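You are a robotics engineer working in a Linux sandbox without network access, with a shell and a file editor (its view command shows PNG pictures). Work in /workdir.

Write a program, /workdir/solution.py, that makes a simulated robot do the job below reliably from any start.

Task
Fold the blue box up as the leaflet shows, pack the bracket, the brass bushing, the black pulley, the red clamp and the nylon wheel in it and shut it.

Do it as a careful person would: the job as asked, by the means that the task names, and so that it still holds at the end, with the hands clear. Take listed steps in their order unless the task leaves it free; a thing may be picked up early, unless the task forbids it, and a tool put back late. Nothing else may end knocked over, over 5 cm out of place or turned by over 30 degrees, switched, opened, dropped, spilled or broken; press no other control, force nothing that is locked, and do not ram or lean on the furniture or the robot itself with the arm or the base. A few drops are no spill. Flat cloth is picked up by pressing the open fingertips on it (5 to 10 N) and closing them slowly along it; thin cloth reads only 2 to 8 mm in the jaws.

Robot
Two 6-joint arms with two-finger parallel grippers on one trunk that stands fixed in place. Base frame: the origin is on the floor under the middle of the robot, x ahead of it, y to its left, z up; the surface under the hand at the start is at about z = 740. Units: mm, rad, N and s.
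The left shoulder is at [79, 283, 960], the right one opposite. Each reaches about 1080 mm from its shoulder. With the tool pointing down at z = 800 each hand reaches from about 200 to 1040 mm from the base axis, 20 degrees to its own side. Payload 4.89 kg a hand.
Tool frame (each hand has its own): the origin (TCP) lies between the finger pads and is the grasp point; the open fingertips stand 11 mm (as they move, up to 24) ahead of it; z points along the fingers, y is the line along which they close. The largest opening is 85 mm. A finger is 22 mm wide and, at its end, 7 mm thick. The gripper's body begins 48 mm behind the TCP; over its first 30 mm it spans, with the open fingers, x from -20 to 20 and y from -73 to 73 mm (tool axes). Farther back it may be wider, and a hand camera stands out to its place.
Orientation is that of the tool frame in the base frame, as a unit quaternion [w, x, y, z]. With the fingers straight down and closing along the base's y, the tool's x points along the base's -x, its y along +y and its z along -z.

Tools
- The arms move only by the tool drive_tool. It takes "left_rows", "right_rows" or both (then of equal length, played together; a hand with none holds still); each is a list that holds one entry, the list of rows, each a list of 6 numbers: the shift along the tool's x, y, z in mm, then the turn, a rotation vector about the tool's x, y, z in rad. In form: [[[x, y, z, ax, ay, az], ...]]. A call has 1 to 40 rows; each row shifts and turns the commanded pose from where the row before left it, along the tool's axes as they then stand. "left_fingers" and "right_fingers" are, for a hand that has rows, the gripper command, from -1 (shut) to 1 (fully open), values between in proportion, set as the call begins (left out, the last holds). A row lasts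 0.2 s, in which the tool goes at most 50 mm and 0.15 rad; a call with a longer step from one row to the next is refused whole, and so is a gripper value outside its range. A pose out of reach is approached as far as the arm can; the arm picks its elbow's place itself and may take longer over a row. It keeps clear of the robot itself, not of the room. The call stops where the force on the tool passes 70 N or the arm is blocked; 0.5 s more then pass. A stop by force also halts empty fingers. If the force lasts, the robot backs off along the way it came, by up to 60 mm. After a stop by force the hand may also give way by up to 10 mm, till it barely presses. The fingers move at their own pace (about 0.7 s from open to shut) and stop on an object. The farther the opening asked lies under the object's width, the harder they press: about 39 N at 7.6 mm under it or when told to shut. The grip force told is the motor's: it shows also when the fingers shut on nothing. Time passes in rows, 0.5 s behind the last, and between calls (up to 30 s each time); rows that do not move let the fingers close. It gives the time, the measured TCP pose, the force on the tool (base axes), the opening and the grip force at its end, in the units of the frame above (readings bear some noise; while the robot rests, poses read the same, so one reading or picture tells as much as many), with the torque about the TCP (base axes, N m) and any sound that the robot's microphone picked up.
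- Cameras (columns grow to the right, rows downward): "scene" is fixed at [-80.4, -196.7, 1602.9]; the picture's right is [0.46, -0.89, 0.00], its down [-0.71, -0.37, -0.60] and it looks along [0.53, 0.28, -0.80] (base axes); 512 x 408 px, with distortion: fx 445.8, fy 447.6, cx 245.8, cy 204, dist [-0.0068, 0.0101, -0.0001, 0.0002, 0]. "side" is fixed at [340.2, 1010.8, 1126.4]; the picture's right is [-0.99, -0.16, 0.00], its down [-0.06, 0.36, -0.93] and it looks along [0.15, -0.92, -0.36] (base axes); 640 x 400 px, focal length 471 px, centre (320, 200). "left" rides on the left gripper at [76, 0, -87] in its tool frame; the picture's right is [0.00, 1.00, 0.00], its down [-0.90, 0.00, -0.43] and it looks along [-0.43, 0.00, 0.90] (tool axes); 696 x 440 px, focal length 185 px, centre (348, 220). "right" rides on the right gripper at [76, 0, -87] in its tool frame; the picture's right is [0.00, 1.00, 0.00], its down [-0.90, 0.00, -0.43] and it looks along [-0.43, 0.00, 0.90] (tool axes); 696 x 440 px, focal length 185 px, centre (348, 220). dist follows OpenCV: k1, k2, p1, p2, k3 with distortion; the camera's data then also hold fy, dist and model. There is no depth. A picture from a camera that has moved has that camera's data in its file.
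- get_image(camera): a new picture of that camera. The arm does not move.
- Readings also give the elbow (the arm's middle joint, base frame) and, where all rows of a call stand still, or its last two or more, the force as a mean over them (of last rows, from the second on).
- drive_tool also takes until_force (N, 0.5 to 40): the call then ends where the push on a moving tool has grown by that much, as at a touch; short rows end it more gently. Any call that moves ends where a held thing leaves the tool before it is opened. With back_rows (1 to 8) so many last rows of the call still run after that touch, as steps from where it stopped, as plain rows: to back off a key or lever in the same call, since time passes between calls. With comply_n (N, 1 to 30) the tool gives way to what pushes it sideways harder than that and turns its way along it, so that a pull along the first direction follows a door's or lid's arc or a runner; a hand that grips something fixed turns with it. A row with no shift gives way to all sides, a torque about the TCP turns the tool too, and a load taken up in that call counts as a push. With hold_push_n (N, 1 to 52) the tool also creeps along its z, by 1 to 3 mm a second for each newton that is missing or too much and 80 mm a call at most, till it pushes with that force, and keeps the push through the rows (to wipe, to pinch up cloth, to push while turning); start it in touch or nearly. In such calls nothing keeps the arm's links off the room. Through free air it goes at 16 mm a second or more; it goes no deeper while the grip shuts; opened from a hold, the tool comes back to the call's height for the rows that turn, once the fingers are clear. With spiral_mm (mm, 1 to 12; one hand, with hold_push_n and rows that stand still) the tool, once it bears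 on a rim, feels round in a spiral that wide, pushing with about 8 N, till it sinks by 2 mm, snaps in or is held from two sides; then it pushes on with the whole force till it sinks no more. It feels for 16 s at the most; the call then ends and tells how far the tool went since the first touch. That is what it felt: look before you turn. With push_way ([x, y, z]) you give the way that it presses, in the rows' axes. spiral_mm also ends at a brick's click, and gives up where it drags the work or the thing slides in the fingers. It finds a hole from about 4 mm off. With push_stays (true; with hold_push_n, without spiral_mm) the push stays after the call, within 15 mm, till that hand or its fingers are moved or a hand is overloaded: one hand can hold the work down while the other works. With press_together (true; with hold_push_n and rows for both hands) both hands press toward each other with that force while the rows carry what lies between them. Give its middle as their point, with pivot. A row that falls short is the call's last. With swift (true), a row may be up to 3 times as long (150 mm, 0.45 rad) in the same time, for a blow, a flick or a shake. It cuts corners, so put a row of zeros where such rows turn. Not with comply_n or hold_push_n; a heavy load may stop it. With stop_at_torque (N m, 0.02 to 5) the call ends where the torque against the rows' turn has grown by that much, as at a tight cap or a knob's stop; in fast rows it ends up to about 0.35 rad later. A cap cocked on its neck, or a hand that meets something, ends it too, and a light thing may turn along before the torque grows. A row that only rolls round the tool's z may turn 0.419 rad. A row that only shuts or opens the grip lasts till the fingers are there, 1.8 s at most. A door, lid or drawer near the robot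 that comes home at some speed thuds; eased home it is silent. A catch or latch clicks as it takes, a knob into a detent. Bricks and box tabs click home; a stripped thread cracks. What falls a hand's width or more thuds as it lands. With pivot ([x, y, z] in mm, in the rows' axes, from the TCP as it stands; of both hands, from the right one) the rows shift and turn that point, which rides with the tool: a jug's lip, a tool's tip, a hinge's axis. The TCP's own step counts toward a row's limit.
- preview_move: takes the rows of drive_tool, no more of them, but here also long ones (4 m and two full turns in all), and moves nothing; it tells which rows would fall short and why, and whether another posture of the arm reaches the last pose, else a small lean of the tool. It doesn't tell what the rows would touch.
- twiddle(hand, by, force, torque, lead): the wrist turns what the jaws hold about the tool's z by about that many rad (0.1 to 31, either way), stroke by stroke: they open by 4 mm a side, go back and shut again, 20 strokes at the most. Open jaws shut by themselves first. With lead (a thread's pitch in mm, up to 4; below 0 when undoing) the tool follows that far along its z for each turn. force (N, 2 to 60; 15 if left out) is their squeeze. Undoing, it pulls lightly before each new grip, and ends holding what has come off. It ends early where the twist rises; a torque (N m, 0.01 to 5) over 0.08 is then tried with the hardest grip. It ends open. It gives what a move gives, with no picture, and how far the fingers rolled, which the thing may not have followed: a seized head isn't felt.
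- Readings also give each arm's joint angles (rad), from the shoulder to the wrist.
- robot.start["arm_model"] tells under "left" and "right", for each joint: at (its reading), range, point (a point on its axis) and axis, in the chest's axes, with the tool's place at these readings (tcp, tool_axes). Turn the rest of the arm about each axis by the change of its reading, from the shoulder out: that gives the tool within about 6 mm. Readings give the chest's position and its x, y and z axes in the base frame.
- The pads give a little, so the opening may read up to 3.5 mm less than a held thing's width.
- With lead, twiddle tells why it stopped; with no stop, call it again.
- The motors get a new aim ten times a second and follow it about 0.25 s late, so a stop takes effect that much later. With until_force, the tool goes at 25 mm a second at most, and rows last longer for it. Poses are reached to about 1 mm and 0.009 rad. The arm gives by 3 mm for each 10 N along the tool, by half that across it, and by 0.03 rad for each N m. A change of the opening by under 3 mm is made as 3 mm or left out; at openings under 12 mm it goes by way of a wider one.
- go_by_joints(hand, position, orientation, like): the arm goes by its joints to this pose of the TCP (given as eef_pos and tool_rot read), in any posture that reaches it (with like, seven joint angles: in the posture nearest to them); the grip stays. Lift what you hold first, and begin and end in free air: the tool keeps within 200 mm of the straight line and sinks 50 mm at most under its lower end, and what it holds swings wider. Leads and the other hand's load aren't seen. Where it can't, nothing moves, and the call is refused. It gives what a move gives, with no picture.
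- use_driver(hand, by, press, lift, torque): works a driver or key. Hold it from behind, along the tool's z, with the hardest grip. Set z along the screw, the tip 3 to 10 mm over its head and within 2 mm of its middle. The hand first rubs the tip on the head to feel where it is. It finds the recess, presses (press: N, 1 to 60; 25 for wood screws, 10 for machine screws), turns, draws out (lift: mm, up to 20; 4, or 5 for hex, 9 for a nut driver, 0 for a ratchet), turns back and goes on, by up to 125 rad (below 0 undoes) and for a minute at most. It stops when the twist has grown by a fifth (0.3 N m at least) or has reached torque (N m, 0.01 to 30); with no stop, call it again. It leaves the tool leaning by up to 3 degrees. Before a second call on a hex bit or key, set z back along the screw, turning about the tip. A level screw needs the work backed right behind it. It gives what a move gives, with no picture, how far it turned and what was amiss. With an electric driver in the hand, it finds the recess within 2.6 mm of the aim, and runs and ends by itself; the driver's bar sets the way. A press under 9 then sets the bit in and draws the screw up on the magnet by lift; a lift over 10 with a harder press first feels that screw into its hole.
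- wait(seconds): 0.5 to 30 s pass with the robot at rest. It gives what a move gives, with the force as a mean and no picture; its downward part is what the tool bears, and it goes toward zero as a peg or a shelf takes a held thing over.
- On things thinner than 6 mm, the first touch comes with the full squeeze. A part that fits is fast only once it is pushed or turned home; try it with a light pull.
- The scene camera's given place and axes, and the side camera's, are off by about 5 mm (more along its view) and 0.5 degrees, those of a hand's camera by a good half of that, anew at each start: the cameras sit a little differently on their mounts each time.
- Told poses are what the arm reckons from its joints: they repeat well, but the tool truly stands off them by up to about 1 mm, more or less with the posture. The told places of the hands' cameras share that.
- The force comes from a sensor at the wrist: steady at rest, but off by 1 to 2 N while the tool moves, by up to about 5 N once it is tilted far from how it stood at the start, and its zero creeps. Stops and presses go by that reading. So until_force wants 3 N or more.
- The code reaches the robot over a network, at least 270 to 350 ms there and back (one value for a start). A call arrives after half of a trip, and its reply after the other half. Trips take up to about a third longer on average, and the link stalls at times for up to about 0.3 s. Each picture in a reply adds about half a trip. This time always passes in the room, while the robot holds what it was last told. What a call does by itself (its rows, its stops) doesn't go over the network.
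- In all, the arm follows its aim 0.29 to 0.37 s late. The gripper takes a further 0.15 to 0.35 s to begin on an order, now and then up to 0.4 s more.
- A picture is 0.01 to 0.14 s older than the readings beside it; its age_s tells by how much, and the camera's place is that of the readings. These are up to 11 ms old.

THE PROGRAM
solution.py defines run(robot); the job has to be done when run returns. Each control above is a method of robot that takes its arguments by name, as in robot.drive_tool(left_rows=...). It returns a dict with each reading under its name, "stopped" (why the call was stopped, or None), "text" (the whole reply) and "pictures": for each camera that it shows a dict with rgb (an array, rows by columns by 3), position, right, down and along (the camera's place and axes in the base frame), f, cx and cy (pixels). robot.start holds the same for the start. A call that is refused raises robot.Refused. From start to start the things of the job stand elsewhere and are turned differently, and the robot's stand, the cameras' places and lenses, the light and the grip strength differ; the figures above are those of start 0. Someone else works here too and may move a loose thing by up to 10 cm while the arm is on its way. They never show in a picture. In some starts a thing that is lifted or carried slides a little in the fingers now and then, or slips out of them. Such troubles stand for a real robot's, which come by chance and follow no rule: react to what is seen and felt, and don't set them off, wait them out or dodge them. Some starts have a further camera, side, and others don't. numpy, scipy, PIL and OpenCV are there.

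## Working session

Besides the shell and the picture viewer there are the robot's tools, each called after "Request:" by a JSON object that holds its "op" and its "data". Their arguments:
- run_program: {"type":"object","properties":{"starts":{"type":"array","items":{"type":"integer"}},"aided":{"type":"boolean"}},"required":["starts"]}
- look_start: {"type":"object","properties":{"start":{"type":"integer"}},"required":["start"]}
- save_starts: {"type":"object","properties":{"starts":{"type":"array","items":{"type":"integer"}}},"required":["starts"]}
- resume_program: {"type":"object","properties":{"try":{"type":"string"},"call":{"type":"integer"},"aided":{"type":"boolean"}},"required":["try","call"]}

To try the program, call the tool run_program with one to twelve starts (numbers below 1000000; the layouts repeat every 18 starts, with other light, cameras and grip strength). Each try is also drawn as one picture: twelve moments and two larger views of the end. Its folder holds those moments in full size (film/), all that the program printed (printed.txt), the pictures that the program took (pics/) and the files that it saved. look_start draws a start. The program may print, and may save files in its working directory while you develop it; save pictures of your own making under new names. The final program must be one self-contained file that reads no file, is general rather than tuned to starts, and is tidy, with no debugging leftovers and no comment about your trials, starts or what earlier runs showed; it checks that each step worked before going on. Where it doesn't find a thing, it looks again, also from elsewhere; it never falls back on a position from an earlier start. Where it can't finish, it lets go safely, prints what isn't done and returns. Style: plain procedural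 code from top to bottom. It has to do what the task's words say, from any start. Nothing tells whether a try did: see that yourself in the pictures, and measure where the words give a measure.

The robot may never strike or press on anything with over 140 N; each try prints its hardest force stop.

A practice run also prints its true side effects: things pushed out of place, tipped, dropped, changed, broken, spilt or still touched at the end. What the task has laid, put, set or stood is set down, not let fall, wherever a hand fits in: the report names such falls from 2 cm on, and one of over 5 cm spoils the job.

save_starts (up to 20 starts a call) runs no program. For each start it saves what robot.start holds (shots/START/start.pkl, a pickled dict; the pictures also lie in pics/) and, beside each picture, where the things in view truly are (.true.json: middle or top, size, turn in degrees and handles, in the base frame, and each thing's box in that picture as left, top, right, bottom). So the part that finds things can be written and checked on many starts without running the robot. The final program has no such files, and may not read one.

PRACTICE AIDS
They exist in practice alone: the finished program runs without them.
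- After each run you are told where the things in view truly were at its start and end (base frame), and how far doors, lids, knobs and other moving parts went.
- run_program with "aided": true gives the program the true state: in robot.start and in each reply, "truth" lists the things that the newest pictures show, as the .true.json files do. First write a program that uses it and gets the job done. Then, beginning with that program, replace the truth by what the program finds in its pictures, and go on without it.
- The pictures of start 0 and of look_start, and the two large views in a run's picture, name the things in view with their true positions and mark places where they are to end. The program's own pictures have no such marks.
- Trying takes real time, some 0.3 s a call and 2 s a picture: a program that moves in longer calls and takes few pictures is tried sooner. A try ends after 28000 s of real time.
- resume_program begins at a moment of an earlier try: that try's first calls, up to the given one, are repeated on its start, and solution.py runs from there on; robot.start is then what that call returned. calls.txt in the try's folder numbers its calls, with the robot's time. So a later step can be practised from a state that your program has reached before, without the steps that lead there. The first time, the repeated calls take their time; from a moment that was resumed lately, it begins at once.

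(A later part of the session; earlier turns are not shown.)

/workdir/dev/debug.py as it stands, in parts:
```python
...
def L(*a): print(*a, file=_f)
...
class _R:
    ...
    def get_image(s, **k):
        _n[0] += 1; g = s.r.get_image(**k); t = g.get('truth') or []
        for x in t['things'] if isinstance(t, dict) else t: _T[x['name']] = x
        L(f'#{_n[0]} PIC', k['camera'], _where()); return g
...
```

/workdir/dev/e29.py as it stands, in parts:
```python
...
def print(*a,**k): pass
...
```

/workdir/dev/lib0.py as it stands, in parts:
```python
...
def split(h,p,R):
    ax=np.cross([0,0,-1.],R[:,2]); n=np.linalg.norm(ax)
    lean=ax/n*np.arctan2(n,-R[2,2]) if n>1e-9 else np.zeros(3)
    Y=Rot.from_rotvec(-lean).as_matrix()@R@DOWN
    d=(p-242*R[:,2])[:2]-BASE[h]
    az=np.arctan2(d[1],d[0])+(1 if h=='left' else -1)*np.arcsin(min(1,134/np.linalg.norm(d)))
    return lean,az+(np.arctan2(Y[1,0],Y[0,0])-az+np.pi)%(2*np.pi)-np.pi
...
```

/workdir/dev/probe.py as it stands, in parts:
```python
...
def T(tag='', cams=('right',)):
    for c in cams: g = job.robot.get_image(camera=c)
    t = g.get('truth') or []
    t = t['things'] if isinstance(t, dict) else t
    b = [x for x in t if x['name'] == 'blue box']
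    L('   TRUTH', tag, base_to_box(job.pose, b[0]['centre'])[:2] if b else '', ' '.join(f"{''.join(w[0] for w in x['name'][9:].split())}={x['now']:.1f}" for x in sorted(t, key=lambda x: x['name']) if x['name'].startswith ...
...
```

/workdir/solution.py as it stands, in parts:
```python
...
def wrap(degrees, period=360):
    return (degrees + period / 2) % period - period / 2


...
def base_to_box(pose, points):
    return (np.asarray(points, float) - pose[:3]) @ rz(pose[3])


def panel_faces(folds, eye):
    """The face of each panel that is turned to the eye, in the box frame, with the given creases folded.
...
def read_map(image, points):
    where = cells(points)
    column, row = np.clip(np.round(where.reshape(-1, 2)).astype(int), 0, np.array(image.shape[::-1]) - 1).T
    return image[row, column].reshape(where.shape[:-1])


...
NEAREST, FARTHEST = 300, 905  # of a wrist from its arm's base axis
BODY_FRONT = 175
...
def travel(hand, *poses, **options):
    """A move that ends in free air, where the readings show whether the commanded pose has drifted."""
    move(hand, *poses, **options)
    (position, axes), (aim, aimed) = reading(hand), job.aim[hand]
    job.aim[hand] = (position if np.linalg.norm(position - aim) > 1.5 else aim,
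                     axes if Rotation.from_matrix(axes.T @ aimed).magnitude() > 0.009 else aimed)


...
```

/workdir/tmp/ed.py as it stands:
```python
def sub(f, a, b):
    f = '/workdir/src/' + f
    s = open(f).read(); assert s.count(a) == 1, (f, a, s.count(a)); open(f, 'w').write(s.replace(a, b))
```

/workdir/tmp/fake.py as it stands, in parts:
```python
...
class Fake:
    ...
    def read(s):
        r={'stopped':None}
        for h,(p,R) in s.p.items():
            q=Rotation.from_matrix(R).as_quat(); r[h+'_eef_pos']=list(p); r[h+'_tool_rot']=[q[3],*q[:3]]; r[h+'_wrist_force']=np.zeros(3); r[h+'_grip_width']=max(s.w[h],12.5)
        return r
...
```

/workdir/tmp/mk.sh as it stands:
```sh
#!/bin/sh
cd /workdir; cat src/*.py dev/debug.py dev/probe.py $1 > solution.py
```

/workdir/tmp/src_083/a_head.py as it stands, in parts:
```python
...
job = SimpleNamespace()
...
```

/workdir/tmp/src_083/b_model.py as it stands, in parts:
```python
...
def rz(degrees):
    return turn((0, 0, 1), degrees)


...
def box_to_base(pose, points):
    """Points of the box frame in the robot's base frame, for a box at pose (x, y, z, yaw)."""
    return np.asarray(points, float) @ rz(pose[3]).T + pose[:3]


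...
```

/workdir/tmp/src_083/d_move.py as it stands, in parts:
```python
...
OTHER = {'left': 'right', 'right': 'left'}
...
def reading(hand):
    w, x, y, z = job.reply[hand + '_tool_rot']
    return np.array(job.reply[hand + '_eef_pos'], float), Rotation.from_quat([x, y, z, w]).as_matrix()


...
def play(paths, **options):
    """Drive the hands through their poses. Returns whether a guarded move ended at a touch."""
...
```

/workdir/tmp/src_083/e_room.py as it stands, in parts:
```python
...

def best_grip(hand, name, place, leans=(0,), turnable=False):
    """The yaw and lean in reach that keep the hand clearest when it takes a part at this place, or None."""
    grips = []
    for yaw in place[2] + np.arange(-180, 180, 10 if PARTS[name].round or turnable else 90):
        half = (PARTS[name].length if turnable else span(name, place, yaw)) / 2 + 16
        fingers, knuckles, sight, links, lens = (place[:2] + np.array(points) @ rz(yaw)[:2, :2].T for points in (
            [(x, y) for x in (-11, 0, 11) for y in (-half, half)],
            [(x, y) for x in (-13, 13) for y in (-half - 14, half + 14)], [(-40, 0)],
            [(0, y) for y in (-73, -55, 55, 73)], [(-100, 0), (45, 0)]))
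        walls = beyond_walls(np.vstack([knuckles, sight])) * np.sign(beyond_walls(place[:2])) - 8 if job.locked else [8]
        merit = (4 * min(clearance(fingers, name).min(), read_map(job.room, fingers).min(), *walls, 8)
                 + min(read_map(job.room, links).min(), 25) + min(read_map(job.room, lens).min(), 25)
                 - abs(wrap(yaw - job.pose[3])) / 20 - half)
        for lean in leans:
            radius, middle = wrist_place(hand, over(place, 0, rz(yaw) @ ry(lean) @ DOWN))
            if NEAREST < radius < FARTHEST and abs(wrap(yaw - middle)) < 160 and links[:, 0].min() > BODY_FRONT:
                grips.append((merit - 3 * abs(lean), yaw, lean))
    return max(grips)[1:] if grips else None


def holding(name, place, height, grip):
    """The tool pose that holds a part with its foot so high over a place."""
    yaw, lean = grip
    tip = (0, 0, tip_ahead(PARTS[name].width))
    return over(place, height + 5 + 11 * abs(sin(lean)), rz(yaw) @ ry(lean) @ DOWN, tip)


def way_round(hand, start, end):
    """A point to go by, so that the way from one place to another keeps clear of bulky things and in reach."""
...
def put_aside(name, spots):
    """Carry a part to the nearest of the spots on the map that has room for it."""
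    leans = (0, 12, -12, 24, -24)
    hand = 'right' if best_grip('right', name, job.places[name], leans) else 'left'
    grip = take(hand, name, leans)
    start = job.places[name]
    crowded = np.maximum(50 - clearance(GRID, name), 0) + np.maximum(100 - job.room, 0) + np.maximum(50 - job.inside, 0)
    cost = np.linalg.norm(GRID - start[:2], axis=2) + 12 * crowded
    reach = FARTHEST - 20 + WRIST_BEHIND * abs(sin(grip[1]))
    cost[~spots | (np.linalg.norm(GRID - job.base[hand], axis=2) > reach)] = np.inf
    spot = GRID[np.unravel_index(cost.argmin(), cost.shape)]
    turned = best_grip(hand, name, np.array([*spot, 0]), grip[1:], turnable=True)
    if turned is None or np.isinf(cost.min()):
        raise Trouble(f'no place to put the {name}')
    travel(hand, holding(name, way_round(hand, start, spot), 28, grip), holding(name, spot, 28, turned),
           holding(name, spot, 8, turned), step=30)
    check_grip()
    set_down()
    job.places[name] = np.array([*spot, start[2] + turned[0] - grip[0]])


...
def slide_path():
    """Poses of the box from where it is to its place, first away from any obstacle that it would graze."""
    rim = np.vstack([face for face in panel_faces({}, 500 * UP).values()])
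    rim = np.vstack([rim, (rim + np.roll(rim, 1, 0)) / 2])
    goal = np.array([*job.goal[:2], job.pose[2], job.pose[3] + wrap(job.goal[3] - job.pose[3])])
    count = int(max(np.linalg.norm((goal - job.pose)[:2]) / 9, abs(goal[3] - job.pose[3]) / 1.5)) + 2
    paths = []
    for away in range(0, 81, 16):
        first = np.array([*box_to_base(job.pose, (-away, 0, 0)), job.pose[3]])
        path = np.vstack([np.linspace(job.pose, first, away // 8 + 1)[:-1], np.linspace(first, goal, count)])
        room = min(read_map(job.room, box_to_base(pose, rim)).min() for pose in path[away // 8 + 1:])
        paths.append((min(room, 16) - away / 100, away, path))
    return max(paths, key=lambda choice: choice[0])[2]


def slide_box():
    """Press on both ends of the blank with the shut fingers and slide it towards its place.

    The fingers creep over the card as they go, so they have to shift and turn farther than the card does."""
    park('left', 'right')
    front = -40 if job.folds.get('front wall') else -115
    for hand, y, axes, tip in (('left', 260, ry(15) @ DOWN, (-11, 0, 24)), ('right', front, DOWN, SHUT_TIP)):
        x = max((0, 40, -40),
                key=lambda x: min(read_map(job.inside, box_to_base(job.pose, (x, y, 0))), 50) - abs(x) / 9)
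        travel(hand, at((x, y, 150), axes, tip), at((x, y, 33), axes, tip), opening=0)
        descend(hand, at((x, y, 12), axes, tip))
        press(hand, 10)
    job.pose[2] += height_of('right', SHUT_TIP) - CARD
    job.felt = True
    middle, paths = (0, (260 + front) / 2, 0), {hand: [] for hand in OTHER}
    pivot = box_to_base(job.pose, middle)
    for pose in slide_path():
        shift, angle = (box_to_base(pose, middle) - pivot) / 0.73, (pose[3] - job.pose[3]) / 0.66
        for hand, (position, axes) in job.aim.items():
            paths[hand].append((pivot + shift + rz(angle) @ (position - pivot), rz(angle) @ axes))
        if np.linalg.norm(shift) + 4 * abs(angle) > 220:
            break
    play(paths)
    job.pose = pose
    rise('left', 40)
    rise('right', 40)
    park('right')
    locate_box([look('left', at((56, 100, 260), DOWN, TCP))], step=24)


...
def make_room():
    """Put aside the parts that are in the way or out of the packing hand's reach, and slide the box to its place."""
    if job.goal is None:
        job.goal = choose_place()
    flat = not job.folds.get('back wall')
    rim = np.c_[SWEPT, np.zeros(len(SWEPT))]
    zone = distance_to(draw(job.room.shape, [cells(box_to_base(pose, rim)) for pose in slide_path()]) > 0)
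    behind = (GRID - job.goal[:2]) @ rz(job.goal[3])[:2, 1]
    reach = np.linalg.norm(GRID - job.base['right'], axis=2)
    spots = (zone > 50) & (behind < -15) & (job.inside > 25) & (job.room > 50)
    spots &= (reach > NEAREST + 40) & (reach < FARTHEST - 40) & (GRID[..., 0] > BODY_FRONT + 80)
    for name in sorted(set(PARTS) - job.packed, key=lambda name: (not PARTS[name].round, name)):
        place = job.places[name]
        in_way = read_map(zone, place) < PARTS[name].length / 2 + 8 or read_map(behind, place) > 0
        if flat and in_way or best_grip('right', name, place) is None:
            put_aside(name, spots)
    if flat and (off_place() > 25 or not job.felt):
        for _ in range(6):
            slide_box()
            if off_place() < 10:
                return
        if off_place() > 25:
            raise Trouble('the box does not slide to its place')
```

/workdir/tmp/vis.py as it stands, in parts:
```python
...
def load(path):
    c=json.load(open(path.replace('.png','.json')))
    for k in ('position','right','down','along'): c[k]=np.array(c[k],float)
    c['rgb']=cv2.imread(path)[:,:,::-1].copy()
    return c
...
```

Request:
{"op": "resume_program", "data": {"try": "083_start1017", "call": 36, "aided": true}}

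```text
start 1017: the program ran to its end; ended at 93 s after 4 calls; force stops 1, the hardest at 70 N; side effects: parts box front is still touched; parts box lid is still touched; picture: runs/085_start1017/film.png
truly, at the start (base frame, mm): blue box middle [410.0, 106.0, 741.0], turned 0.0 degrees; bracket middle [498.0, -163.0, 749.0], turned 109.0 degrees; blue box inside top [410.0, 108.0, 743.0], turned 0.0 degrees; brass bushing middle [222.0, -127.0, 750.0], turned 120.0 degrees; black pulley middle [338.0, -347.0, 749.0], turned -83.0 degrees; red clamp middle [563.0, -248.0, 749.0], turned 65.0 degrees; nylon wheel middle [371.0, -175.0, 750.0], turned -57.0 degrees; box leaflet middle [735.0, 21.0, 873.0], turned -101.0 degrees; blue box right side middle [526.0, 107.0, 741.0], turned to 0.0 degrees (shut 90.0, open 0.0); blue box right front ear middle [527.0, -6.0, 741.0], turned to -0.0 degrees (shut 90.0, open 0.0); blue box right back ear middle [525.0, 218.0, 741.0], turned to 0.0 degrees (shut 90.0, open 0.0); blue box front wall middle [411.0, -5.0, 741.0], turned to -0.0 degrees (shut 90.0, open 0.0); blue box wall top middle [411.0, -33.0, 741.0], turned to -0.0 degrees (shut 90.0, open 0.0); blue box inner wall middle [411.0, -60.0, 741.0], turned to 0.0 degrees (shut 90.0, open 0.0); blue box back wall middle [410.0, 217.0, 741.0], turned to -0.0 degrees (shut 90.0, open 0.0); green work shirt middle [535.0, -644.0, 781.0], its own corners (two of the hem, then the upper outer ends) [[399.0, -600.0, 742.0], [535.0, -626.0, 741.0], [449.0, -721.0, 743.0], [465.0, -565.0, 741.0]], the middle of its top edge [674.0, -653.0, 749.0], 13% lying open
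truly, at the end (base frame, mm): blue box middle [402.0, 108.0, 742.0], turned -16.0 degrees; bracket middle [498.0, -163.0, 749.0], turned 109.0 degrees; blue box inside top [402.0, 110.0, 743.0], turned -16.0 degrees; brass bushing middle [222.0, -127.0, 750.0], turned 120.0 degrees; black pulley middle [389.0, -328.0, 749.0], turned -82.0 degrees; red clamp middle [563.0, -248.0, 749.0], turned 65.0 degrees; nylon wheel middle [371.0, -175.0, 750.0], turned -57.0 degrees; blue box front wall middle [371.0, 1.0, 742.0], turned to -0.0 degrees (shut 90.0, open 0.0); blue box wall top middle [363.0, -26.0, 742.0], turned to 0.6 degrees (shut 90.0, open 0.0); blue box right lid wing middle [564.0, 291.0, 742.0], turned to 0.3 degrees (shut 90.0, open 0.0); blue box inner wall middle [356.0, -52.0, 742.0], turned to -0.0 degrees (shut 90.0, open 0.0); blue box lid middle [461.0, 317.0, 741.0], turned to 0.0 degrees (shut 90.0, open 0.0); blue box left front ear middle [259.0, 32.0, 742.0], turned to 0.0 degrees (shut 90.0, open 0.0); blue box lid flap middle [489.0, 415.0, 742.0], turned to 0.1 degrees (shut 90.0, open 0.0); blue box right front ear middle [482.0, -32.0, 742.0], turned to 0.0 degrees (shut 90.0, open 0.0); blue box right back ear middle [544.0, 183.0, 742.0], turned to 0.0 degrees (shut 90.0, open 0.0)
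truly, parts that move: blue box right side turns from 90 (shut) to 0 (open) degrees: 0 at the start, 0 to 0 on the way, 0 at the end; blue box right front ear turns from 90 (shut) to 0 (open) degrees: -0 at the start, -0 to -0 on the way, 0 at the end; blue box right back ear turns from 90 (shut) to 0 (open) degrees: 0 at the start, 0 to 0 on the way, 0 at the end; blue box front wall turns from 90 (shut) to 0 (open) degrees: -0 at the start, -0 to -0 on the way, -0 at the end; blue box wall top turns from 90 (shut) to 0 (open) degrees: -0 at the start, -0 to 0.6 on the way, 0.6 at the end; blue box inner wall turns from 90 (shut) to 0 (open) degrees: 0 at the start, 0 to 0 on the way, -0 at the end; blue box back wall turns from 90 (shut) to 0 (open) degrees: -0 at the start, -0 to -0 on the way, -0 at the end; blue box lid flap turns from 90 (shut) to 0 (open) degrees: 0 at the start, 0 to 0.1 on the way, 0.1 at the end
t: 90.5
left_eef_pos: [531.8, 324.9, 768.5]
left_tool_rot: [-0.128, 0.268, 0.954, 0.034]
left_wrist_force: [-1.3, -0.8, 2.7]
left_moment: [-0.15, -0.19, 0.02]
left_grip_width: 0.0
left_gripper_force: 34.9
left_joint angles: [-0.012, 0.471, 0.0, 2.028, 2.272, 1.707, -0.545]
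left_elbow: [253.0, 416.0, 1339.0]
right_eef_pos: [343.4, 0.8, 767.0]
right_tool_rot: [0.002, 0.27, 0.963, 0.0]
right_wrist_force: [-0.7, -0.4, 0.6]
right_moment: [0.04, -0.11, 0.01]
right_grip_width: 0.0
right_gripper_force: 27.7
right_joint angles: [0.712, 0.449, 0.0, 2.143, 2.594, 1.574, 1.26]
right_elbow: [195.0, -293.9, 1342.8]
left joints allow a turn about the tool's z of: [2.443, -3.491]
right joints allow a turn about the tool's z of: [1.745, -4.189]
chest position: [-0.1, -0.0, 959.9]
chest axes: [[1.0, 0.0, 0.0001], [0.0, 1.0, 0.0001], [-0.0001, -0.0001, 1.0]]
stops so far: 1, the hardest at 70 N
stopped in row 18 (left hand): the force on the tool passed its limit at 70 N (the readings are from after the stop); the commanded pose is now the measured one
```

Request:
{"op": "resume_program", "data": {"try": "083_start1009", "call": 46, "aided": true}}

```text
start 1009: the program ran to its end; ended at 104 s after 4 calls; force stops 1, the hardest at 70 N; side effects: none; picture: runs/086_start1009/film.png
truly, at the start (base frame, mm): blue box middle [433.0, 171.0, 741.0], turned 1.0 degrees; bracket middle [318.0, -206.0, 749.0], turned 0.0 degrees; blue box inside top [433.0, 172.0, 743.0], turned 1.0 degrees; brass bushing middle [360.0, -72.0, 750.0], turned 18.0 degrees; black pulley middle [378.0, -138.0, 749.0], turned 129.0 degrees; red clamp middle [445.0, -87.0, 749.0], turned -112.0 degrees; nylon wheel middle [485.0, -194.0, 750.0], turned 177.0 degrees; green work shirt middle [535.0, -544.0, 781.0], its own corners (two of the hem, then the upper outer ends) [[399.0, -500.0, 742.0], [535.0, -526.0, 741.0], [449.0, -620.0, 743.0], [465.0, -465.0, 741.0]], the middle of its top edge [674.0, -553.0, 749.0], 13% lying open; box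 leaflet middle [723.0, 253.0, 873.0], turned -78.0 degrees; blue box right side middle [549.0, 173.0, 741.0], turned to 0.0 degrees (shut 90.0, open 0.0); blue box right front ear middle [551.0, 60.0, 741.0], turned to -0.0 degrees (shut 90.0, open 0.0); blue box front wall middle [435.0, 59.0, 741.0], turned to -0.0 degrees (shut 90.0, open 0.0); blue box right back ear middle [547.0, 283.0, 741.0], turned to 0.0 degrees (shut 90.0, open 0.0); blue box wall top middle [435.0, 32.0, 741.0], turned to -0.0 degrees (shut 90.0, open 0.0); blue box back wall middle [431.0, 282.0, 741.0], turned to -0.0 degrees (shut 90.0, open 0.0); blue box inner wall middle [436.0, 4.0, 741.0], turned to 0.0 degrees (shut 90.0, open 0.0)
truly, at the end (base frame, mm): blue box middle [433.0, 171.0, 741.0], turned 1.0 degrees; bracket middle [318.0, -206.0, 749.0], turned 0.0 degrees; blue box inside top [433.0, 172.0, 743.0], turned 1.0 degrees; brass bushing middle [383.0, -253.0, 750.0], turned 21.0 degrees; black pulley middle [283.0, -133.0, 749.0], turned 130.0 degrees; red clamp middle [445.0, -87.0, 749.0], turned -112.0 degrees; nylon wheel middle [458.0, -288.0, 750.0], turned 165.0 degrees; green work shirt middle [535.0, -544.0, 781.0], its own corners (two of the hem, then the upper outer ends) [[399.0, -500.0, 742.0], [535.0, -526.0, 741.0], [449.0, -620.0, 743.0], [465.0, -465.0, 741.0]], the middle of its top edge [674.0, -553.0, 749.0], 13% lying open; blue box inner wall middle [436.0, 4.0, 741.0], turned to 0.0 degrees (shut 90.0, open 0.0); blue box wall top middle [435.0, 32.0, 741.0], turned to -0.0 degrees (shut 90.0, open 0.0); blue box front wall middle [435.0, 59.0, 741.0], turned to -0.0 degrees (shut 90.0, open 0.0); blue box lid flap middle [428.0, 489.0,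 741.0], turned to 0.0 degrees (shut 90.0, open 0.0); bronze half nut middle [518.0, 628.0, 761.0], turned -90.0 degrees; black thumb nut middle [470.0, 628.0, 754.0], turned -90.0 degrees; blue box right front ear middle [551.0, 60.0, 741.0], turned to -0.0 degrees (shut 90.0, open 0.0); blue box right lid wing middle [536.0, 393.0, 741.0], turned to 0.0 degrees (shut 90.0, open 0.0)
truly, parts that move: blue box right side turns from 90 (shut) to 0 (open) degrees: 0 at the start, 0 to 0 on the way, 0 at the end; blue box right front ear turns from 90 (shut) to 0 (open) degrees: -0 at the start, -0 to -0 on the way, -0 at the end; blue box front wall turns from 90 (shut) to 0 (open) degrees: -0 at the start, -0 to -0 on the way, -0 at the end; blue box right back ear turns from 90 (shut) to 0 (open) degrees: 0 at the start, 0 to 0 on the way, 0 at the end; blue box wall top turns from 90 (shut) to 0 (open) degrees: -0 at the start, -0 to -0 on the way, -0 at the end; blue box back wall turns from 90 (shut) to 0 (open) degrees: -0 at the start, -0 to -0 on the way, -0 at the end; blue box inner wall turns from 90 (shut) to 0 (open) degrees: 0 at the start, 0 to 0 on the way, 0 at the end; blue box lid flap turns from 90 (shut) to 0 (open) degrees: 0 at the start, 0 to 0 on the way, 0 at the end
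t: 101.7
left_eef_pos: [479.8, 500.1, 1079.8]
left_tool_rot: [0.0, 0.0, 1.0, -0.001]
left_wrist_force: [0.2, 0.1, 0.6]
left_moment: [-0.03, 0.04, 0.02]
left_grip_width: 85.2
left_gripper_force: 0.0
left_joint angles: [-0.508, -0.194, 0.0, 1.906, 1.71, 1.569, -0.508]
left_elbow: [-8.0, 373.9, 1377.0]
right_eef_pos: [453.4, -279.1, 783.9]
right_tool_rot: [-0.001, -0.003, 1.0, 0.004]
right_wrist_force: [-0.5, 0.5, 5.1]
right_moment: [-0.01, -0.09, 0.02]
right_grip_width: 13.2
right_gripper_force: 0.1
right_joint angles: [0.012, 0.26, 0.0, 2.386, 2.644, 1.562, 0.005]
right_elbow: [169.1, -412.2, 1371.0]
right joints allow a turn about the tool's z of: [2.967, -2.967]
chest position: [-0.2, 0.2, 960.1]
chest axes: [[1.0, 0.0, 0.0002], [0.0, 1.0, -0.0001], [-0.0002, 0.0001, 1.0]]
stops so far: 1, the hardest at 70 N
stopped in row 6 (right hand): the force on the tool passed its limit at 70 N (the readings are from after the stop); the commanded pose is now the measured one
```

```bash
cd /workdir && ls runs/085_start1017/pics runs/086_start1009/pics; python - <<'E'
from PIL import Image
import glob
for d in ('085_start1017','086_start1009'):
    fs=sorted(glob.glob(f'runs/{d}/pics/*.png'))[-4:]
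    print(fs)
    W=Image.new('RGB',(1400,890))
    for k,f in enumerate(fs): W.paste(Image.open(f),((k%2)*700,(k//2)*445))
    W.save(f'tmp/stop_{d[-4:]}.png')
E
```

```text
runs/085_start1017/pics:
050_scene.json
050_scene.png
051_side.json
051_side.png
052_left.json
052_left.png
053_right.json
053_right.png

runs/086_start1009/pics:
062_scene.json
062_scene.png
063_side.json
063_side.png
064_left.json
064_left.png
065_right.json
065_right.png
['runs/085_start1017/pics/050_scene.png', 'runs/085_start1017/pics/051_side.png', 'runs/085_start1017/pics/052_left.png', 'runs/085_start1017/pics/053_right.png']
['runs/086_start1009/pics/062_scene.png', 'runs/086_start1009/pics/063_side.png', 'runs/086_start1009/pics/064_left.png', 'runs/086_start1009/pics/065_right.png']
```

View /workdir/tmp/stop_1017.png

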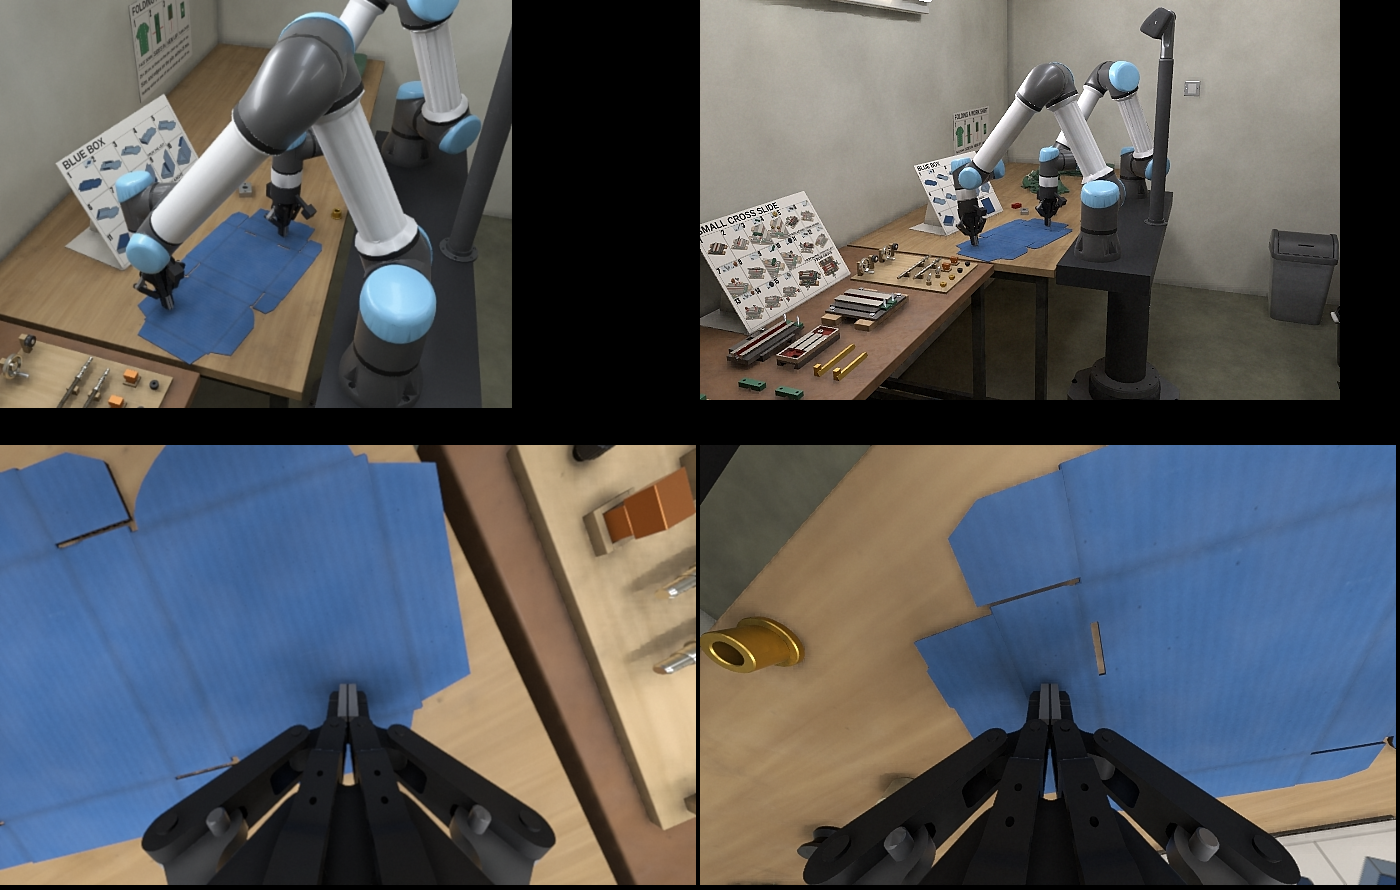

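View /workdir/tmp/stop_1009.png

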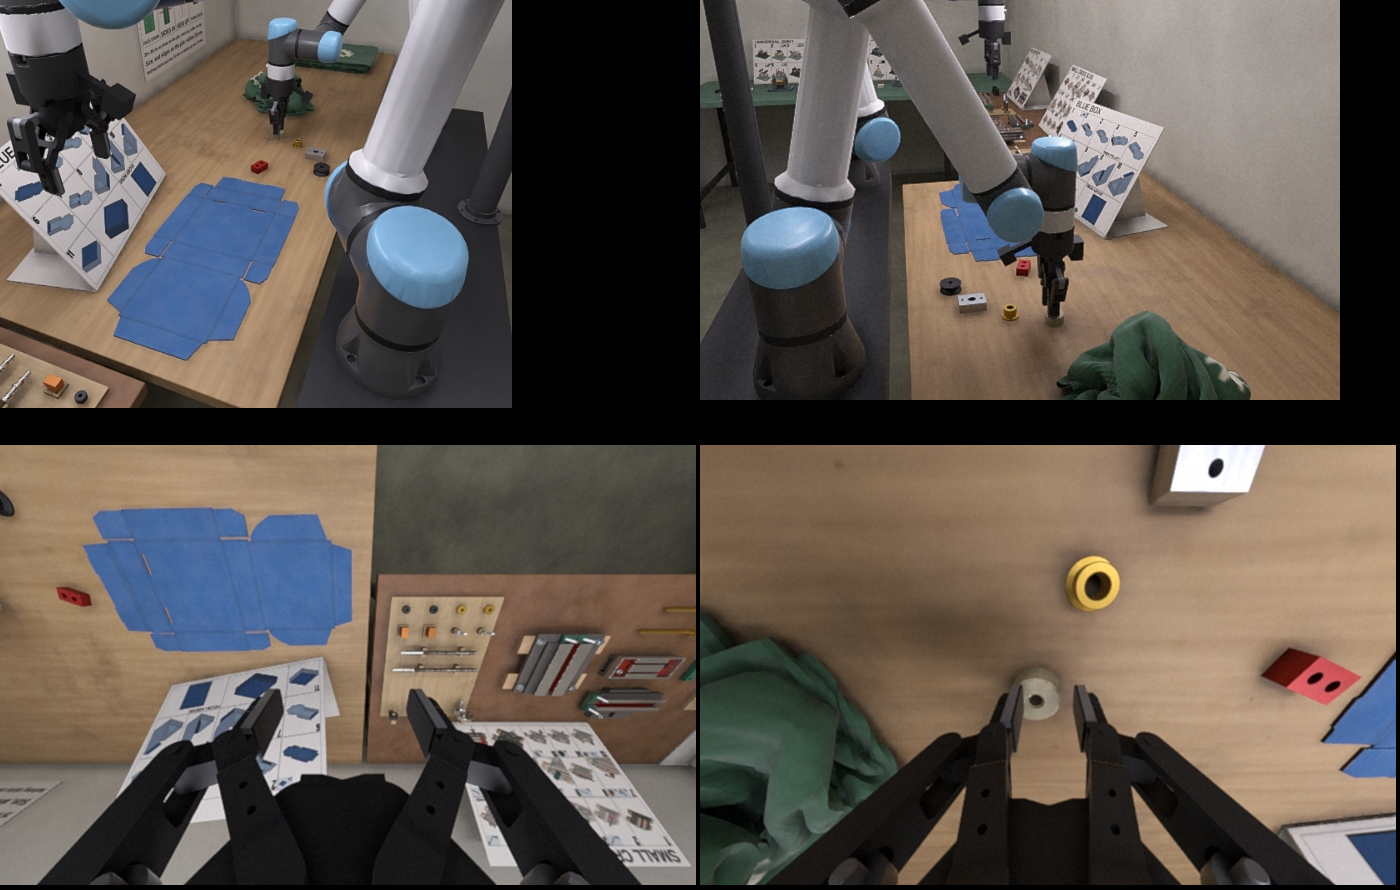

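```bash
cd /workdir && cat > tmp/x4.py <<'E'

def run(robot):
    job.__dict__.update(_pk.load(open('/workdir/runs/084_start1017/job.pkl', 'rb'))); job.robot = _R(robot); job.reply = robot.start
    job.pose = np.array([409.3, 105.2, 739.6, 0.3]); job.goal = np.array([408, 96, 739.6, -27.])
    job.aim = {h: reading(h) for h in OTHER}
    middle, paths = (0, (260 - 115) / 2, 0), {hand: [] for hand in OTHER}
    pivot = box_to_base(job.pose, middle)
    for pose in slide_path():
        shift, angle = (box_to_base(pose, middle) - pivot) / 0.73, (pose[3] - job.pose[3]) / 0.66
        for hand, (position, axes) in job.aim.items():
            paths[hand].append((pivot + shift + rz(angle) @ (position - pivot), rz(angle) @ axes))
    L(len(paths['left']))
    for k in range(0, len(paths['left']), 2):
        if play({h: p[k:k + 2] for h, p in paths.items()}, until_force=25): L('touch'); break
    for c in ('left',): robot.get_image(camera=c)
E
tmp/mk.sh tmp/x4.py
```

```text
(no output)
```

Request:
{"op": "resume_program", "data": {"try": "083_start1017", "call": 35, "aided": true}}

```text
start 1017: the program ran to its end; ended at 105 s after 11 calls; force stops 0; side effects: parts box front is still touched; parts box lid is still touched; picture: runs/087_start1017/film.png
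truly, at the start (base frame, mm): blue box middle [410.0, 106.0, 741.0], turned 0.0 degrees; bracket middle [498.0, -163.0, 749.0], turned 109.0 degrees; blue box inside top [410.0, 108.0, 743.0], turned 0.0 degrees; brass bushing middle [222.0, -127.0, 750.0], turned 120.0 degrees; black pulley middle [338.0, -347.0, 749.0], turned -83.0 degrees; red clamp middle [563.0, -248.0, 749.0], turned 65.0 degrees; nylon wheel middle [371.0, -175.0, 750.0], turned -57.0 degrees; box leaflet middle [735.0, 21.0, 873.0], turned -101.0 degrees; blue box right side middle [526.0, 107.0, 741.0], turned to 0.0 degrees (shut 90.0, open 0.0); blue box right front ear middle [527.0, -6.0, 741.0], turned to -0.0 degrees (shut 90.0, open 0.0); blue box right back ear middle [525.0, 218.0, 741.0], turned to 0.0 degrees (shut 90.0, open 0.0); blue box front wall middle [411.0, -5.0, 741.0], turned to -0.0 degrees (shut 90.0, open 0.0); blue box wall top middle [411.0, -33.0, 741.0], turned to -0.0 degrees (shut 90.0, open 0.0); blue box inner wall middle [411.0, -60.0, 741.0], turned to 0.0 degrees (shut 90.0, open 0.0); blue box back wall middle [410.0, 217.0, 741.0], turned to -0.0 degrees (shut 90.0, open 0.0); green work shirt middle [535.0, -644.0, 781.0], its own corners (two of the hem, then the upper outer ends) [[399.0, -600.0, 742.0], [535.0, -626.0, 741.0], [449.0, -721.0, 743.0], [465.0, -565.0, 741.0]], the middle of its top edge [674.0, -653.0, 749.0], 13% lying open
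truly, at the end (base frame, mm): blue box middle [409.0, 106.0, 742.0], turned -26.0 degrees; bracket middle [498.0, -163.0, 749.0], turned 109.0 degrees; blue box inside top [409.0, 108.0, 743.0], turned -26.0 degrees; brass bushing middle [222.0, -127.0, 750.0], turned 120.0 degrees; black pulley middle [389.0, -328.0, 749.0], turned -82.0 degrees; red clamp middle [563.0, -248.0, 749.0], turned 65.0 degrees; nylon wheel middle [371.0, -175.0, 750.0], turned -57.0 degrees; blue box front wall middle [359.0, 6.0, 741.0], turned to -0.0 degrees (shut 90.0, open 0.0); blue box wall top middle [347.0, -19.0, 741.0], turned to 0.5 degrees (shut 90.0, open 0.0); blue box right lid wing middle [601.0, 257.0, 742.0], turned to 0.1 degrees (shut 90.0, open 0.0); blue box inner wall middle [335.0, -43.0, 742.0], turned to -0.0 degrees (shut 90.0, open 0.0); blue box lid middle [505.0, 301.0, 741.0], turned to 0.0 degrees (shut 90.0, open 0.0); blue box left front ear middle [255.0, 57.0, 742.0], turned to 0.0 degrees (shut 90.0, open 0.0); blue box lid flap middle [550.0, 392.0, 742.0], turned to 0.1 degrees (shut 90.0, open 0.0); blue box right front ear middle [463.0, -46.0, 742.0], turned to 0.0 degrees (shut 90.0, open 0.0); blue box right back ear middle [562.0, 154.0, 742.0], turned to 0.0 degrees (shut 90.0, open 0.0)
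truly, parts that move: blue box right side turns from 90 (shut) to 0 (open) degrees: 0 at the start, 0 to 0 on the way, 0 at the end; blue box right front ear turns from 90 (shut) to 0 (open) degrees: -0 at the start, -0 to -0 on the way, 0 at the end; blue box right back ear turns from 90 (shut) to 0 (open) degrees: 0 at the start, 0 to 0 on the way, 0 at the end; blue box front wall turns from 90 (shut) to 0 (open) degrees: -0 at the start, -0 to -0 on the way, -0 at the end; blue box wall top turns from 90 (shut) to 0 (open) degrees: -0 at the start, -0 to 0.5 on the way, 0.5 at the end; blue box inner wall turns from 90 (shut) to 0 (open) degrees: 0 at the start, 0 to 0 on the way, -0 at the end; blue box back wall turns from 90 (shut) to 0 (open) degrees: -0 at the start, -0.1 to -0 on the way, -0.1 at the end; blue box lid flap turns from 90 (shut) to 0 (open) degrees: 0 at the start, 0 to 0.1 on the way, 0.1 at the end
```

```bash
cd /workdir && cut -c1-200 runs/087_start1017/log.txt; python - <<'E'
import pickle, numpy as np, cv2
j=pickle.load(open('runs/084_start1017/job.pkl','rb'))
ins=j['inside']
for x in (250,300,350,400,450,500):
    i=(x-100)//4; row=ins[i]; ys=np.arange(-800,900,4)
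    k=np.where(row>0)[0]; print(x, ys[k[0]], ys[k[-1]])
E
```

```text
20
#1 88s  L [ -2.8 260.1   5.4] F [-5.5  0.9  9.7] w 0.0   
#1 88s  R [  -2.2 -115.4    3. ] F [ 2.4 -0.5  8.6] w 0.0   
#2 90s  L [ 16.1 257.8   5.5] F [-4.5  1.4  9.1] w 0.0   
#2 90s  R [ -12.1 -116.1    3.2] F [ 1.4 -0.4  7.2] w 0.0   
#3 91s  L [ 36.1 255.    5.4] F [-5.8  1.7  9.4] w 0.0   
#3 91s  R [ -21.5 -116.2    3. ] F [ 2.9 -0.4  8. ] w 0.0   
#4 93s  L [ 54.6 250.3   5.4] F [-5.   2.4  9.1] w 0.0   
#4 93s  R [ -29.8 -115.1    3.1] F [ 2.8 -1.6  8.6] w 0.0   
#5 95s  L [ 73.7 244.6   5.6] F [-4.5  2.1  8.4] w 0.0   
#5 95s  R [ -39.5 -112.9    3. ] F [ 2.7 -1.9  8.5] w 0.0   
#6 97s  L [ 91.9 238.    5.5] F [-3.7  3.1  8.4] w 0.0   
#6 97s  R [ -47.6 -110.7    3. ] F [ 2.7 -1.5  7.9] w 0.0   
#7 99s  L [109.4 229.3   5.5] F [-4.3  2.2  8.6] w 0.0   
#7 99s  R [ -56.2 -107.1    3.2] F [ 2.2 -0.3  8.4] w 0.0   
#8 100s  L [126.4 220.7   5.4] F [-2.9  4.3  9. ] w 0.0   
#8 100s  R [ -63.8 -102.8    3.3] F [ 1.3 -2.6  8.2] w 0.0   
#9 102s  L [143.9 209.5   5.4] F [-4.   3.3  9.6] w 0.0   
#9 102s  R [-71.1 -98.    3.3] F [ 1.9 -2.1  7.4] w 0.0   
#10 104s  L [159.2 197.4   5.4] F [-4.2  2.6  9. ] w 0.0   
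#10 104s  R [-78.  -93.1   3. ] F [ 2.5 -2.4  8.2] w 0.0   
250 -800 448
300 -800 448
350 -800 448
400 -800 448
450 -800 448
500 -800 448
```

```bash
cd /workdir && python - <<'E'
s=open('tmp/x4.py').read()
s=s.replace("""    for k in range(0, len(paths['left']), 2):
        if play({h: p[k:k + 2] for h, p in paths.items()}, until_force=25): L('touch'); break
""","""    try:
        play({h: p[:13] for h, p in paths.items()}); T('', ('left',))
        play({h: p[13:16] for h, p in paths.items()}); T('', ('left',))
        play({h: p[16:] for h, p in paths.items()})
    except Trouble as t: print(t)
""").replace("[408, 96, 739.6, -27.]","[404, 96, 739.6, -27.]")
open('tmp/x4.py','w').write(s)
E
tmp/mk.sh tmp/x4.py
```

```text
(no output)
```

Request:
{"op": "resume_program", "data": {"try": "083_start1017", "call": 35, "aided": true}}

```text
start 1017: the program ran to its end; ended at 95 s after 6 calls; force stops 0; side effects: parts box front is still touched; parts box lid is still touched; picture: runs/088_start1017/film.png
truly, at the start (base frame, mm): blue box middle [410.0, 106.0, 741.0], turned 0.0 degrees; bracket middle [498.0, -163.0, 749.0], turned 109.0 degrees; blue box inside top [410.0, 108.0, 743.0], turned 0.0 degrees; brass bushing middle [222.0, -127.0, 750.0], turned 120.0 degrees; black pulley middle [338.0, -347.0, 749.0], turned -83.0 degrees; red clamp middle [563.0, -248.0, 749.0], turned 65.0 degrees; nylon wheel middle [371.0, -175.0, 750.0], turned -57.0 degrees; box leaflet middle [735.0, 21.0, 873.0], turned -101.0 degrees; blue box right side middle [526.0, 107.0, 741.0], turned to 0.0 degrees (shut 90.0, open 0.0); blue box right front ear middle [527.0, -6.0, 741.0], turned to -0.0 degrees (shut 90.0, open 0.0); blue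 box right back ear middle [525.0, 218.0, 741.0], turned to 0.0 degrees (shut 90.0, open 0.0); blue box front wall middle [411.0, -5.0, 741.0], turned to -0.0 degrees (shut 90.0, open 0.0); blue box wall top middle [411.0, -33.0, 741.0], turned to -0.0 degrees (shut 90.0, open 0.0); blue box inner wall middle [411.0, -60.0, 741.0], turned to 0.0 degrees (shut 90.0, open 0.0); blue box back wall middle [410.0, 217.0, 741.0], turned to -0.0 degrees (shut 90.0, open 0.0); green work shirt middle [535.0, -644.0, 781.0], its own corners (two of the hem, then the upper outer ends) [[399.0, -600.0, 742.0], [535.0, -626.0, 741.0], [449.0, -721.0, 743.0], [465.0, -565.0, 741.0]], the middle of its top edge [674.0, -653.0, 749.0], 13% lying open
truly, at the end (base frame, mm): blue box middle [405.0, 107.0, 742.0], turned -24.0 degrees; bracket middle [498.0, -163.0, 749.0], turned 109.0 degrees; blue box inside top [405.0, 109.0, 743.0], turned -24.0 degrees; brass bushing middle [222.0, -127.0, 750.0], turned 120.0 degrees; black pulley middle [389.0, -328.0, 749.0], turned -82.0 degrees; red clamp middle [563.0, -248.0, 749.0], turned 65.0 degrees; nylon wheel middle [371.0, -175.0, 750.0], turned -57.0 degrees; blue box front wall middle [360.0, 6.0, 741.0], turned to -0.0 degrees (shut 90.0, open 0.0); blue box wall top middle [348.0, -20.0, 742.0], turned to 0.7 degrees (shut 90.0, open 0.0); blue box right lid wing middle [591.0, 266.0, 742.0], turned to 0.3 degrees (shut 90.0, open 0.0); blue box inner wall middle [337.0, -45.0, 742.0], turned to -0.0 degrees (shut 90.0, open 0.0); blue box lid middle [493.0, 306.0, 741.0], turned to 0.1 degrees (shut 90.0, open 0.0); blue box left front ear middle [253.0, 52.0, 742.0], turned to 0.1 degrees (shut 90.0, open 0.0); blue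 box lid flap middle [534.0, 399.0, 742.0], turned to 0.1 degrees (shut 90.0, open 0.0); blue box right back ear middle [556.0, 161.0, 742.0], turned to 0.0 degrees (shut 90.0, open 0.0); blue box left side middle [299.0, 154.0, 742.0], turned to 0.0 degrees (shut 90.0, open 0.0)
truly, parts that move: blue box right side turns from 90 (shut) to 0 (open) degrees: 0 at the start, 0 to 0 on the way, 0 at the end; blue box right front ear turns from 90 (shut) to 0 (open) degrees: -0 at the start, -0 to 0.1 on the way, 0.1 at the end; blue box right back ear turns from 90 (shut) to 0 (open) degrees: 0 at the start, 0 to 0 on the way, 0 at the end; blue box front wall turns from 90 (shut) to 0 (open) degrees: -0 at the start, -0 to -0 on the way, -0 at the end; blue box wall top turns from 90 (shut) to 0 (open) degrees: -0 at the start, -0 to 0.7 on the way, 0.7 at the end; blue box inner wall turns from 90 (shut) to 0 (open) degrees: 0 at the start, 0 to 0 on the way, -0 at the end; blue box back wall turns from 90 (shut) to 0 (open) degrees: -0 at the start, -0.1 to -0 on the way, -0.1 at the end; blue box lid turns from 90 (shut) to 0 (open) degrees: -0 at the start, -0 to 0.1 on the way, 0.1 at the end
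```

```bash
cd /workdir && cut -c1-200 runs/088_start1017/log.txt; grep -h "slide_box [LR]" runs/08[2]*/log.txt runs/075*/log.txt | grep -oE "[LR] \[[^]]*\] F \[[^]]*\]" | python -c "
import sys,re,numpy as np
v=[]
for l in sys.stdin:
    n=[float(x) for x in re.findall(r'-?\d+\.?\d*',l)]
    if n[2]<10: v.append(n+[l[0]=='L'])
v=np.array(v); f=np.linalg.norm(v[:,3:6],axis=1)
np.set_printoptions(precision=1,suppress=True)
print(len(v)); print(v[np.argsort(-f)[:12]])"
```

```text
20
#1 90s  L [ 97.2 233.8   5.3] F [-4.8  3.6 12.8] w 0.0   
#1 90s  R [ -55.7 -108.9    3. ] F [ 2.3 -0.9  7.3] w 0.0   
#2 PIC left T
   TRUTH  [-4.3 -0.2] 
#3 92s  L [122.5 220.6   5.4] F [-4.8  4.  10.6] w 0.0   
#3 92s  R [ -68.4 -103.2    3.1] F [ 2.1 -2.9  7.8] w 0.0   
#4 PIC left T
   TRUTH  [-4.3  0.8] 
#5 95s  L [153.9 197.8   5.4] F [-4.2  3.  10.4] w 0.0   
#5 95s  R [-83.8 -92.8   3.1] F [ 2.9 -2.4  8.8] w 0.0   
96
[[ 188.   149.     5.7   -5.1    4.2   12.3    1. ]
 [ 110.3  160.2    5.3   -4.3    2.5   12.8    1. ]
 [ 159.7  194.4    5.5   -4.     4.8   11.8    1. ]
 [  56.7   59.6    5.3   -2.2    5.6   11.8    1. ]
 [ 150.9  194.     5.2   -4.8    3.5   11.2    1. ]
 [  60.1  242.1    5.6   -5.5    2.2   11.     1. ]
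 [  54.5   57.     5.7   -1.7    5.5   11.     1. ]
 [  67.  -272.1    3.    -2.9    4.    11.3    0. ]
 [  41.3   99.5    5.     0.5    4.1   11.5    1. ]
 [ 109.8  156.9    5.6   -3.4    5.4   10.2    1. ]
 [ -68.6   44.9    5.7    0.2    3.9   11.3    1. ]
 [ 125.7  217.3    4.8   -4.8    3.4   10.4    1. ]]
```

```bash
cd /workdir && python - <<'E'
import sys; sys.path.insert(0,'tmp')
from ed import sub
sub('e_room.py', '''    """Poses of the box from where it is to its place, first away from any obstacle that it would graze."""''',
 '''    """Poses of the box from where it is to its place, first away from any obstacle or edge that it would graze."""''')
sub('e_room.py', """    for away in range(0, 81, 16):
        first = np.array([*box_to_base(job.pose, (-away, 0, 0)), job.pose[3]])
        path = np.vstack([np.linspace(job.pose, first, away // 8 + 1)[:-1], np.linspace(first, goal, count)])
        room = min(read_map(job.room, box_to_base(pose, rim)).min() for pose in path[away // 8 + 1:])
        paths.append((min(room, 16) - away / 100, away, path))
    return max(paths, key=lambda choice: choice[0])[2]
""", """    for x, y in np.ndindex(6, 3):
        first, lead = np.array([*box_to_base(job.pose, (-16 * x, -16 * y, 0)), job.pose[3]]), 2 * max(x, y)
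        path = np.vstack([np.linspace(job.pose, first, lead + 1)[:-1], np.linspace(first, goal, count)])
        swept = np.vstack([box_to_base(pose, rim) for pose in path[lead + 1:]])
        room, inside = (read_map(image, swept).min() for image in (job.room, job.inside))
        paths.append((min(room, 16) + min(inside, 6) / 3 - (x + y) / 6, path))
    return max(paths, key=lambda choice: choice[0])[1]
""")
sub('e_room.py', """    pivot = box_to_base(job.pose, middle)
    for pose in slide_path():
""", """    pivot, poses = box_to_base(job.pose, middle), slide_path()
    for pose in poses:
""")
sub('e_room.py', """    play(paths)
    job.pose = pose
""", """    play(paths, until_force=25)
    job.pose = poses[np.argmin([np.linalg.norm(position - job.aim['left'][0]) for position, _ in paths['left']])]
""")
sub('e_room.py', """    travel(hand, holding(name, way_round(hand, start, spot), 28, grip), holding(name, spot, 28, turned),
           holding(name, spot, 8, turned), step=30)
""", """    travel(hand, holding(name, way_round(hand, start, spot), 28, grip), holding(name, spot, 28, turned), step=30)
""")
sub('e_room.py', "def best_grip(hand, name, place, leans=(0,), turnable=False):", "def best_grip(hand, name, place, leans=(0,), turnable=False, spare=0):")
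sub('e_room.py', """            if NEAREST < radius < FARTHEST and abs(wrap(yaw - middle)) < 160 and links[:, 0].min() > BODY_FRONT:
""", """            margins = radius - NEAREST, FARTHEST - radius, 160 - abs(wrap(yaw - middle)), links[:, 0].min() - BODY_FRONT
            if min(margins) > spare:
""")
sub('e_room.py', "best_grip('right', name, place) is None:", "best_grip('right', name, place, spare=6) is None:")
E
./build.sh; awk 'length > 120 {print FILENAME": "FNR": "length}' solution.py
cat > tmp/sp.py <<'E'
import glob, pickle, re, numpy as np, importlib.util
def load(p):
    s=importlib.util.spec_from_file_location('m',p); m=importlib.util.module_from_spec(s); s.loader.exec_module(m); return m
old,new=load('tmp/solution_083.py'),load('solution.py')
for d in sorted(glob.glob('runs/075_*')+glob.glob('runs/082_*')+glob.glob('runs/084_*'), key=lambda d:int(d.split('start')[1])%18):
    j=pickle.load(open(d+'/job.pkl','rb'))
    l=[x for x in open(d+'/log.txt') if x.startswith('== survey')][0]
    pose=np.array([float(x) for x in re.search(r'\[([^]]*)\]',l).group(1).split()])
    out=[]
    for m in (old,new):
        m.job.__dict__.update(j); m.job.pose=pose.copy(); m.job.folds={}
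        p=m.slide_path()
        rim=np.vstack(list(m.panel_faces({},500*m.UP).values())); rim=np.vstack([rim,(rim+np.roll(rim,1,0))/2])
        lead=int((np.abs(p[:,3]-p[0,3])<1e-9).sum()) if abs(p[-1,3]-p[0,3])>0.05 else 1
        sw=np.vstack([m.box_to_base(q,rim) for q in p[lead:]])
        out.append(f"lead {np.round(m.base_to_box(pose,p[lead-1][:3])[:2])} room {m.read_map(j['room'],sw).min():.0f} inside {m.read_map(j['inside'],sw).min():.0f}")
    r0=m.box_to_base(pose,rim)
    print(int(d.split('start')[1])%18, d[5:], f"start room {m.read_map(j['room'],r0).min():.0f} in {m.read_map(j['inside'],r0).min():.0f} | ", ' | '.join(out))
E
python tmp/sp.py
```

```text
1296 solution.py
0 075_start216 start room 8 in 142 |  lead [-16.  -0.] room 4 inside 82 | lead [-32. -16.] room 20 inside 82
1 075_start217 start room 32 in 38 |  lead [0. 0.] room 32 inside 46 | lead [0. 0.] room 32 inside 46
1 084_start1009 start room 28 in 42 |  lead [0. 0.] room 32 inside 50 | lead [0. 0.] room 32 inside 50
2 075_start218 start room 32 in -2 |  lead [0. 0.] room 32 inside 6 | lead [0. 0.] room 32 inside 6
3 075_start201 start room 8 in 26 |  lead [-32.   0.] room 24 inside 22 | lead [-16. -16.] room 20 inside 30
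3 075_start219 start room 6 in 26 |  lead [-32.   0.] room 24 inside 18 | lead [-16. -16.] room 17 inside 30
4 075_start202 start room 175 in 4 |  lead [0. 0.] room 92 inside -9 | lead [0. 0.] room 92 inside -9
4 082_start220 start room 175 in 4 |  lead [0. 0.] room 104 inside -9 | lead [0. 0.] room 104 inside -9
5 082_start221 start room 76 in 2 |  lead [0. 0.] room 56 inside -2 | lead [0. 0.] room 56 inside -2
6 082_start222 start room 38 in 22 |  lead [0. 0.] room 36 inside 2 | lead [0. 0.] room 36 inside 2
7 075_start205 start room 116 in 2 |  lead [0. 0.] room 80 inside 10 | lead [0. 0.] room 80 inside 10
7 082_start223 start room 113 in 4 |  lead [0. 0.] room 80 inside 10 | lead [0. 0.] room 80 inside 10
8 075_start206 start room 119 in 42 |  lead [0. 0.] room 57 inside 46 | lead [0. 0.] room 57 inside 46
8 082_start224 start room 121 in 38 |  lead [0. 0.] room 57 inside 42 | lead [0. 0.] room 57 inside 42
9 082_start225 start room 80 in 2 |  lead [0. 0.] room 51 inside 2 | lead [  0. -16.] room 51 inside 14
9 084_start1017 start room 80 in 2 |  lead [0. 0.] room 54 inside -2 | lead [  0. -16.] room 54 inside 10
10 082_start226 start room 51 in -78 |  lead [0. 0.] room 48 inside -70 | lead [ -0. -32.] room 37 inside -54
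11 082_start227 start room 8 in 86 |  lead [0. 0.] room 18 inside 46 | lead [0. 0.] room 18 inside 46
12 082_start228 start room 8 in 14 |  lead [-16.   0.] room 20 inside 2 | lead [-16.   0.] room 20 inside 2
13 082_start229 start room 140 in -34 |  lead [0. 0.] room 126 inside -30 | lead [  0. -32.] room 126 inside -22
14 075_start212 start room 72 in -100 |  lead [0. 0.] room 56 inside -93 | lead [ -0. -32.] room 56 inside -74
14 082_start230 start room 72 in -99 |  lead [0. 0.] room 54 inside -97 | lead [ -0. -32.] room 54 inside -78
15 075_start213 start room 52 in -54 |  lead [0. 0.] room 48 inside -46 | lead [ -0. -32.] room 40 inside -38
15 082_start231 start room 52 in -54 |  lead [0. 0.] room 52 inside -46 | lead [ -0. -32.] room 44 inside -38
16 075_start214 start room 6 in 14 |  lead [-32.   0.] room 24 inside 22 | lead [-32.   0.] room 24 inside 22
17 075_start215 start room 105 in 14 |  lead [0. 0.] room 44 inside 22 | lead [0. 0.] room 44 inside 22
```

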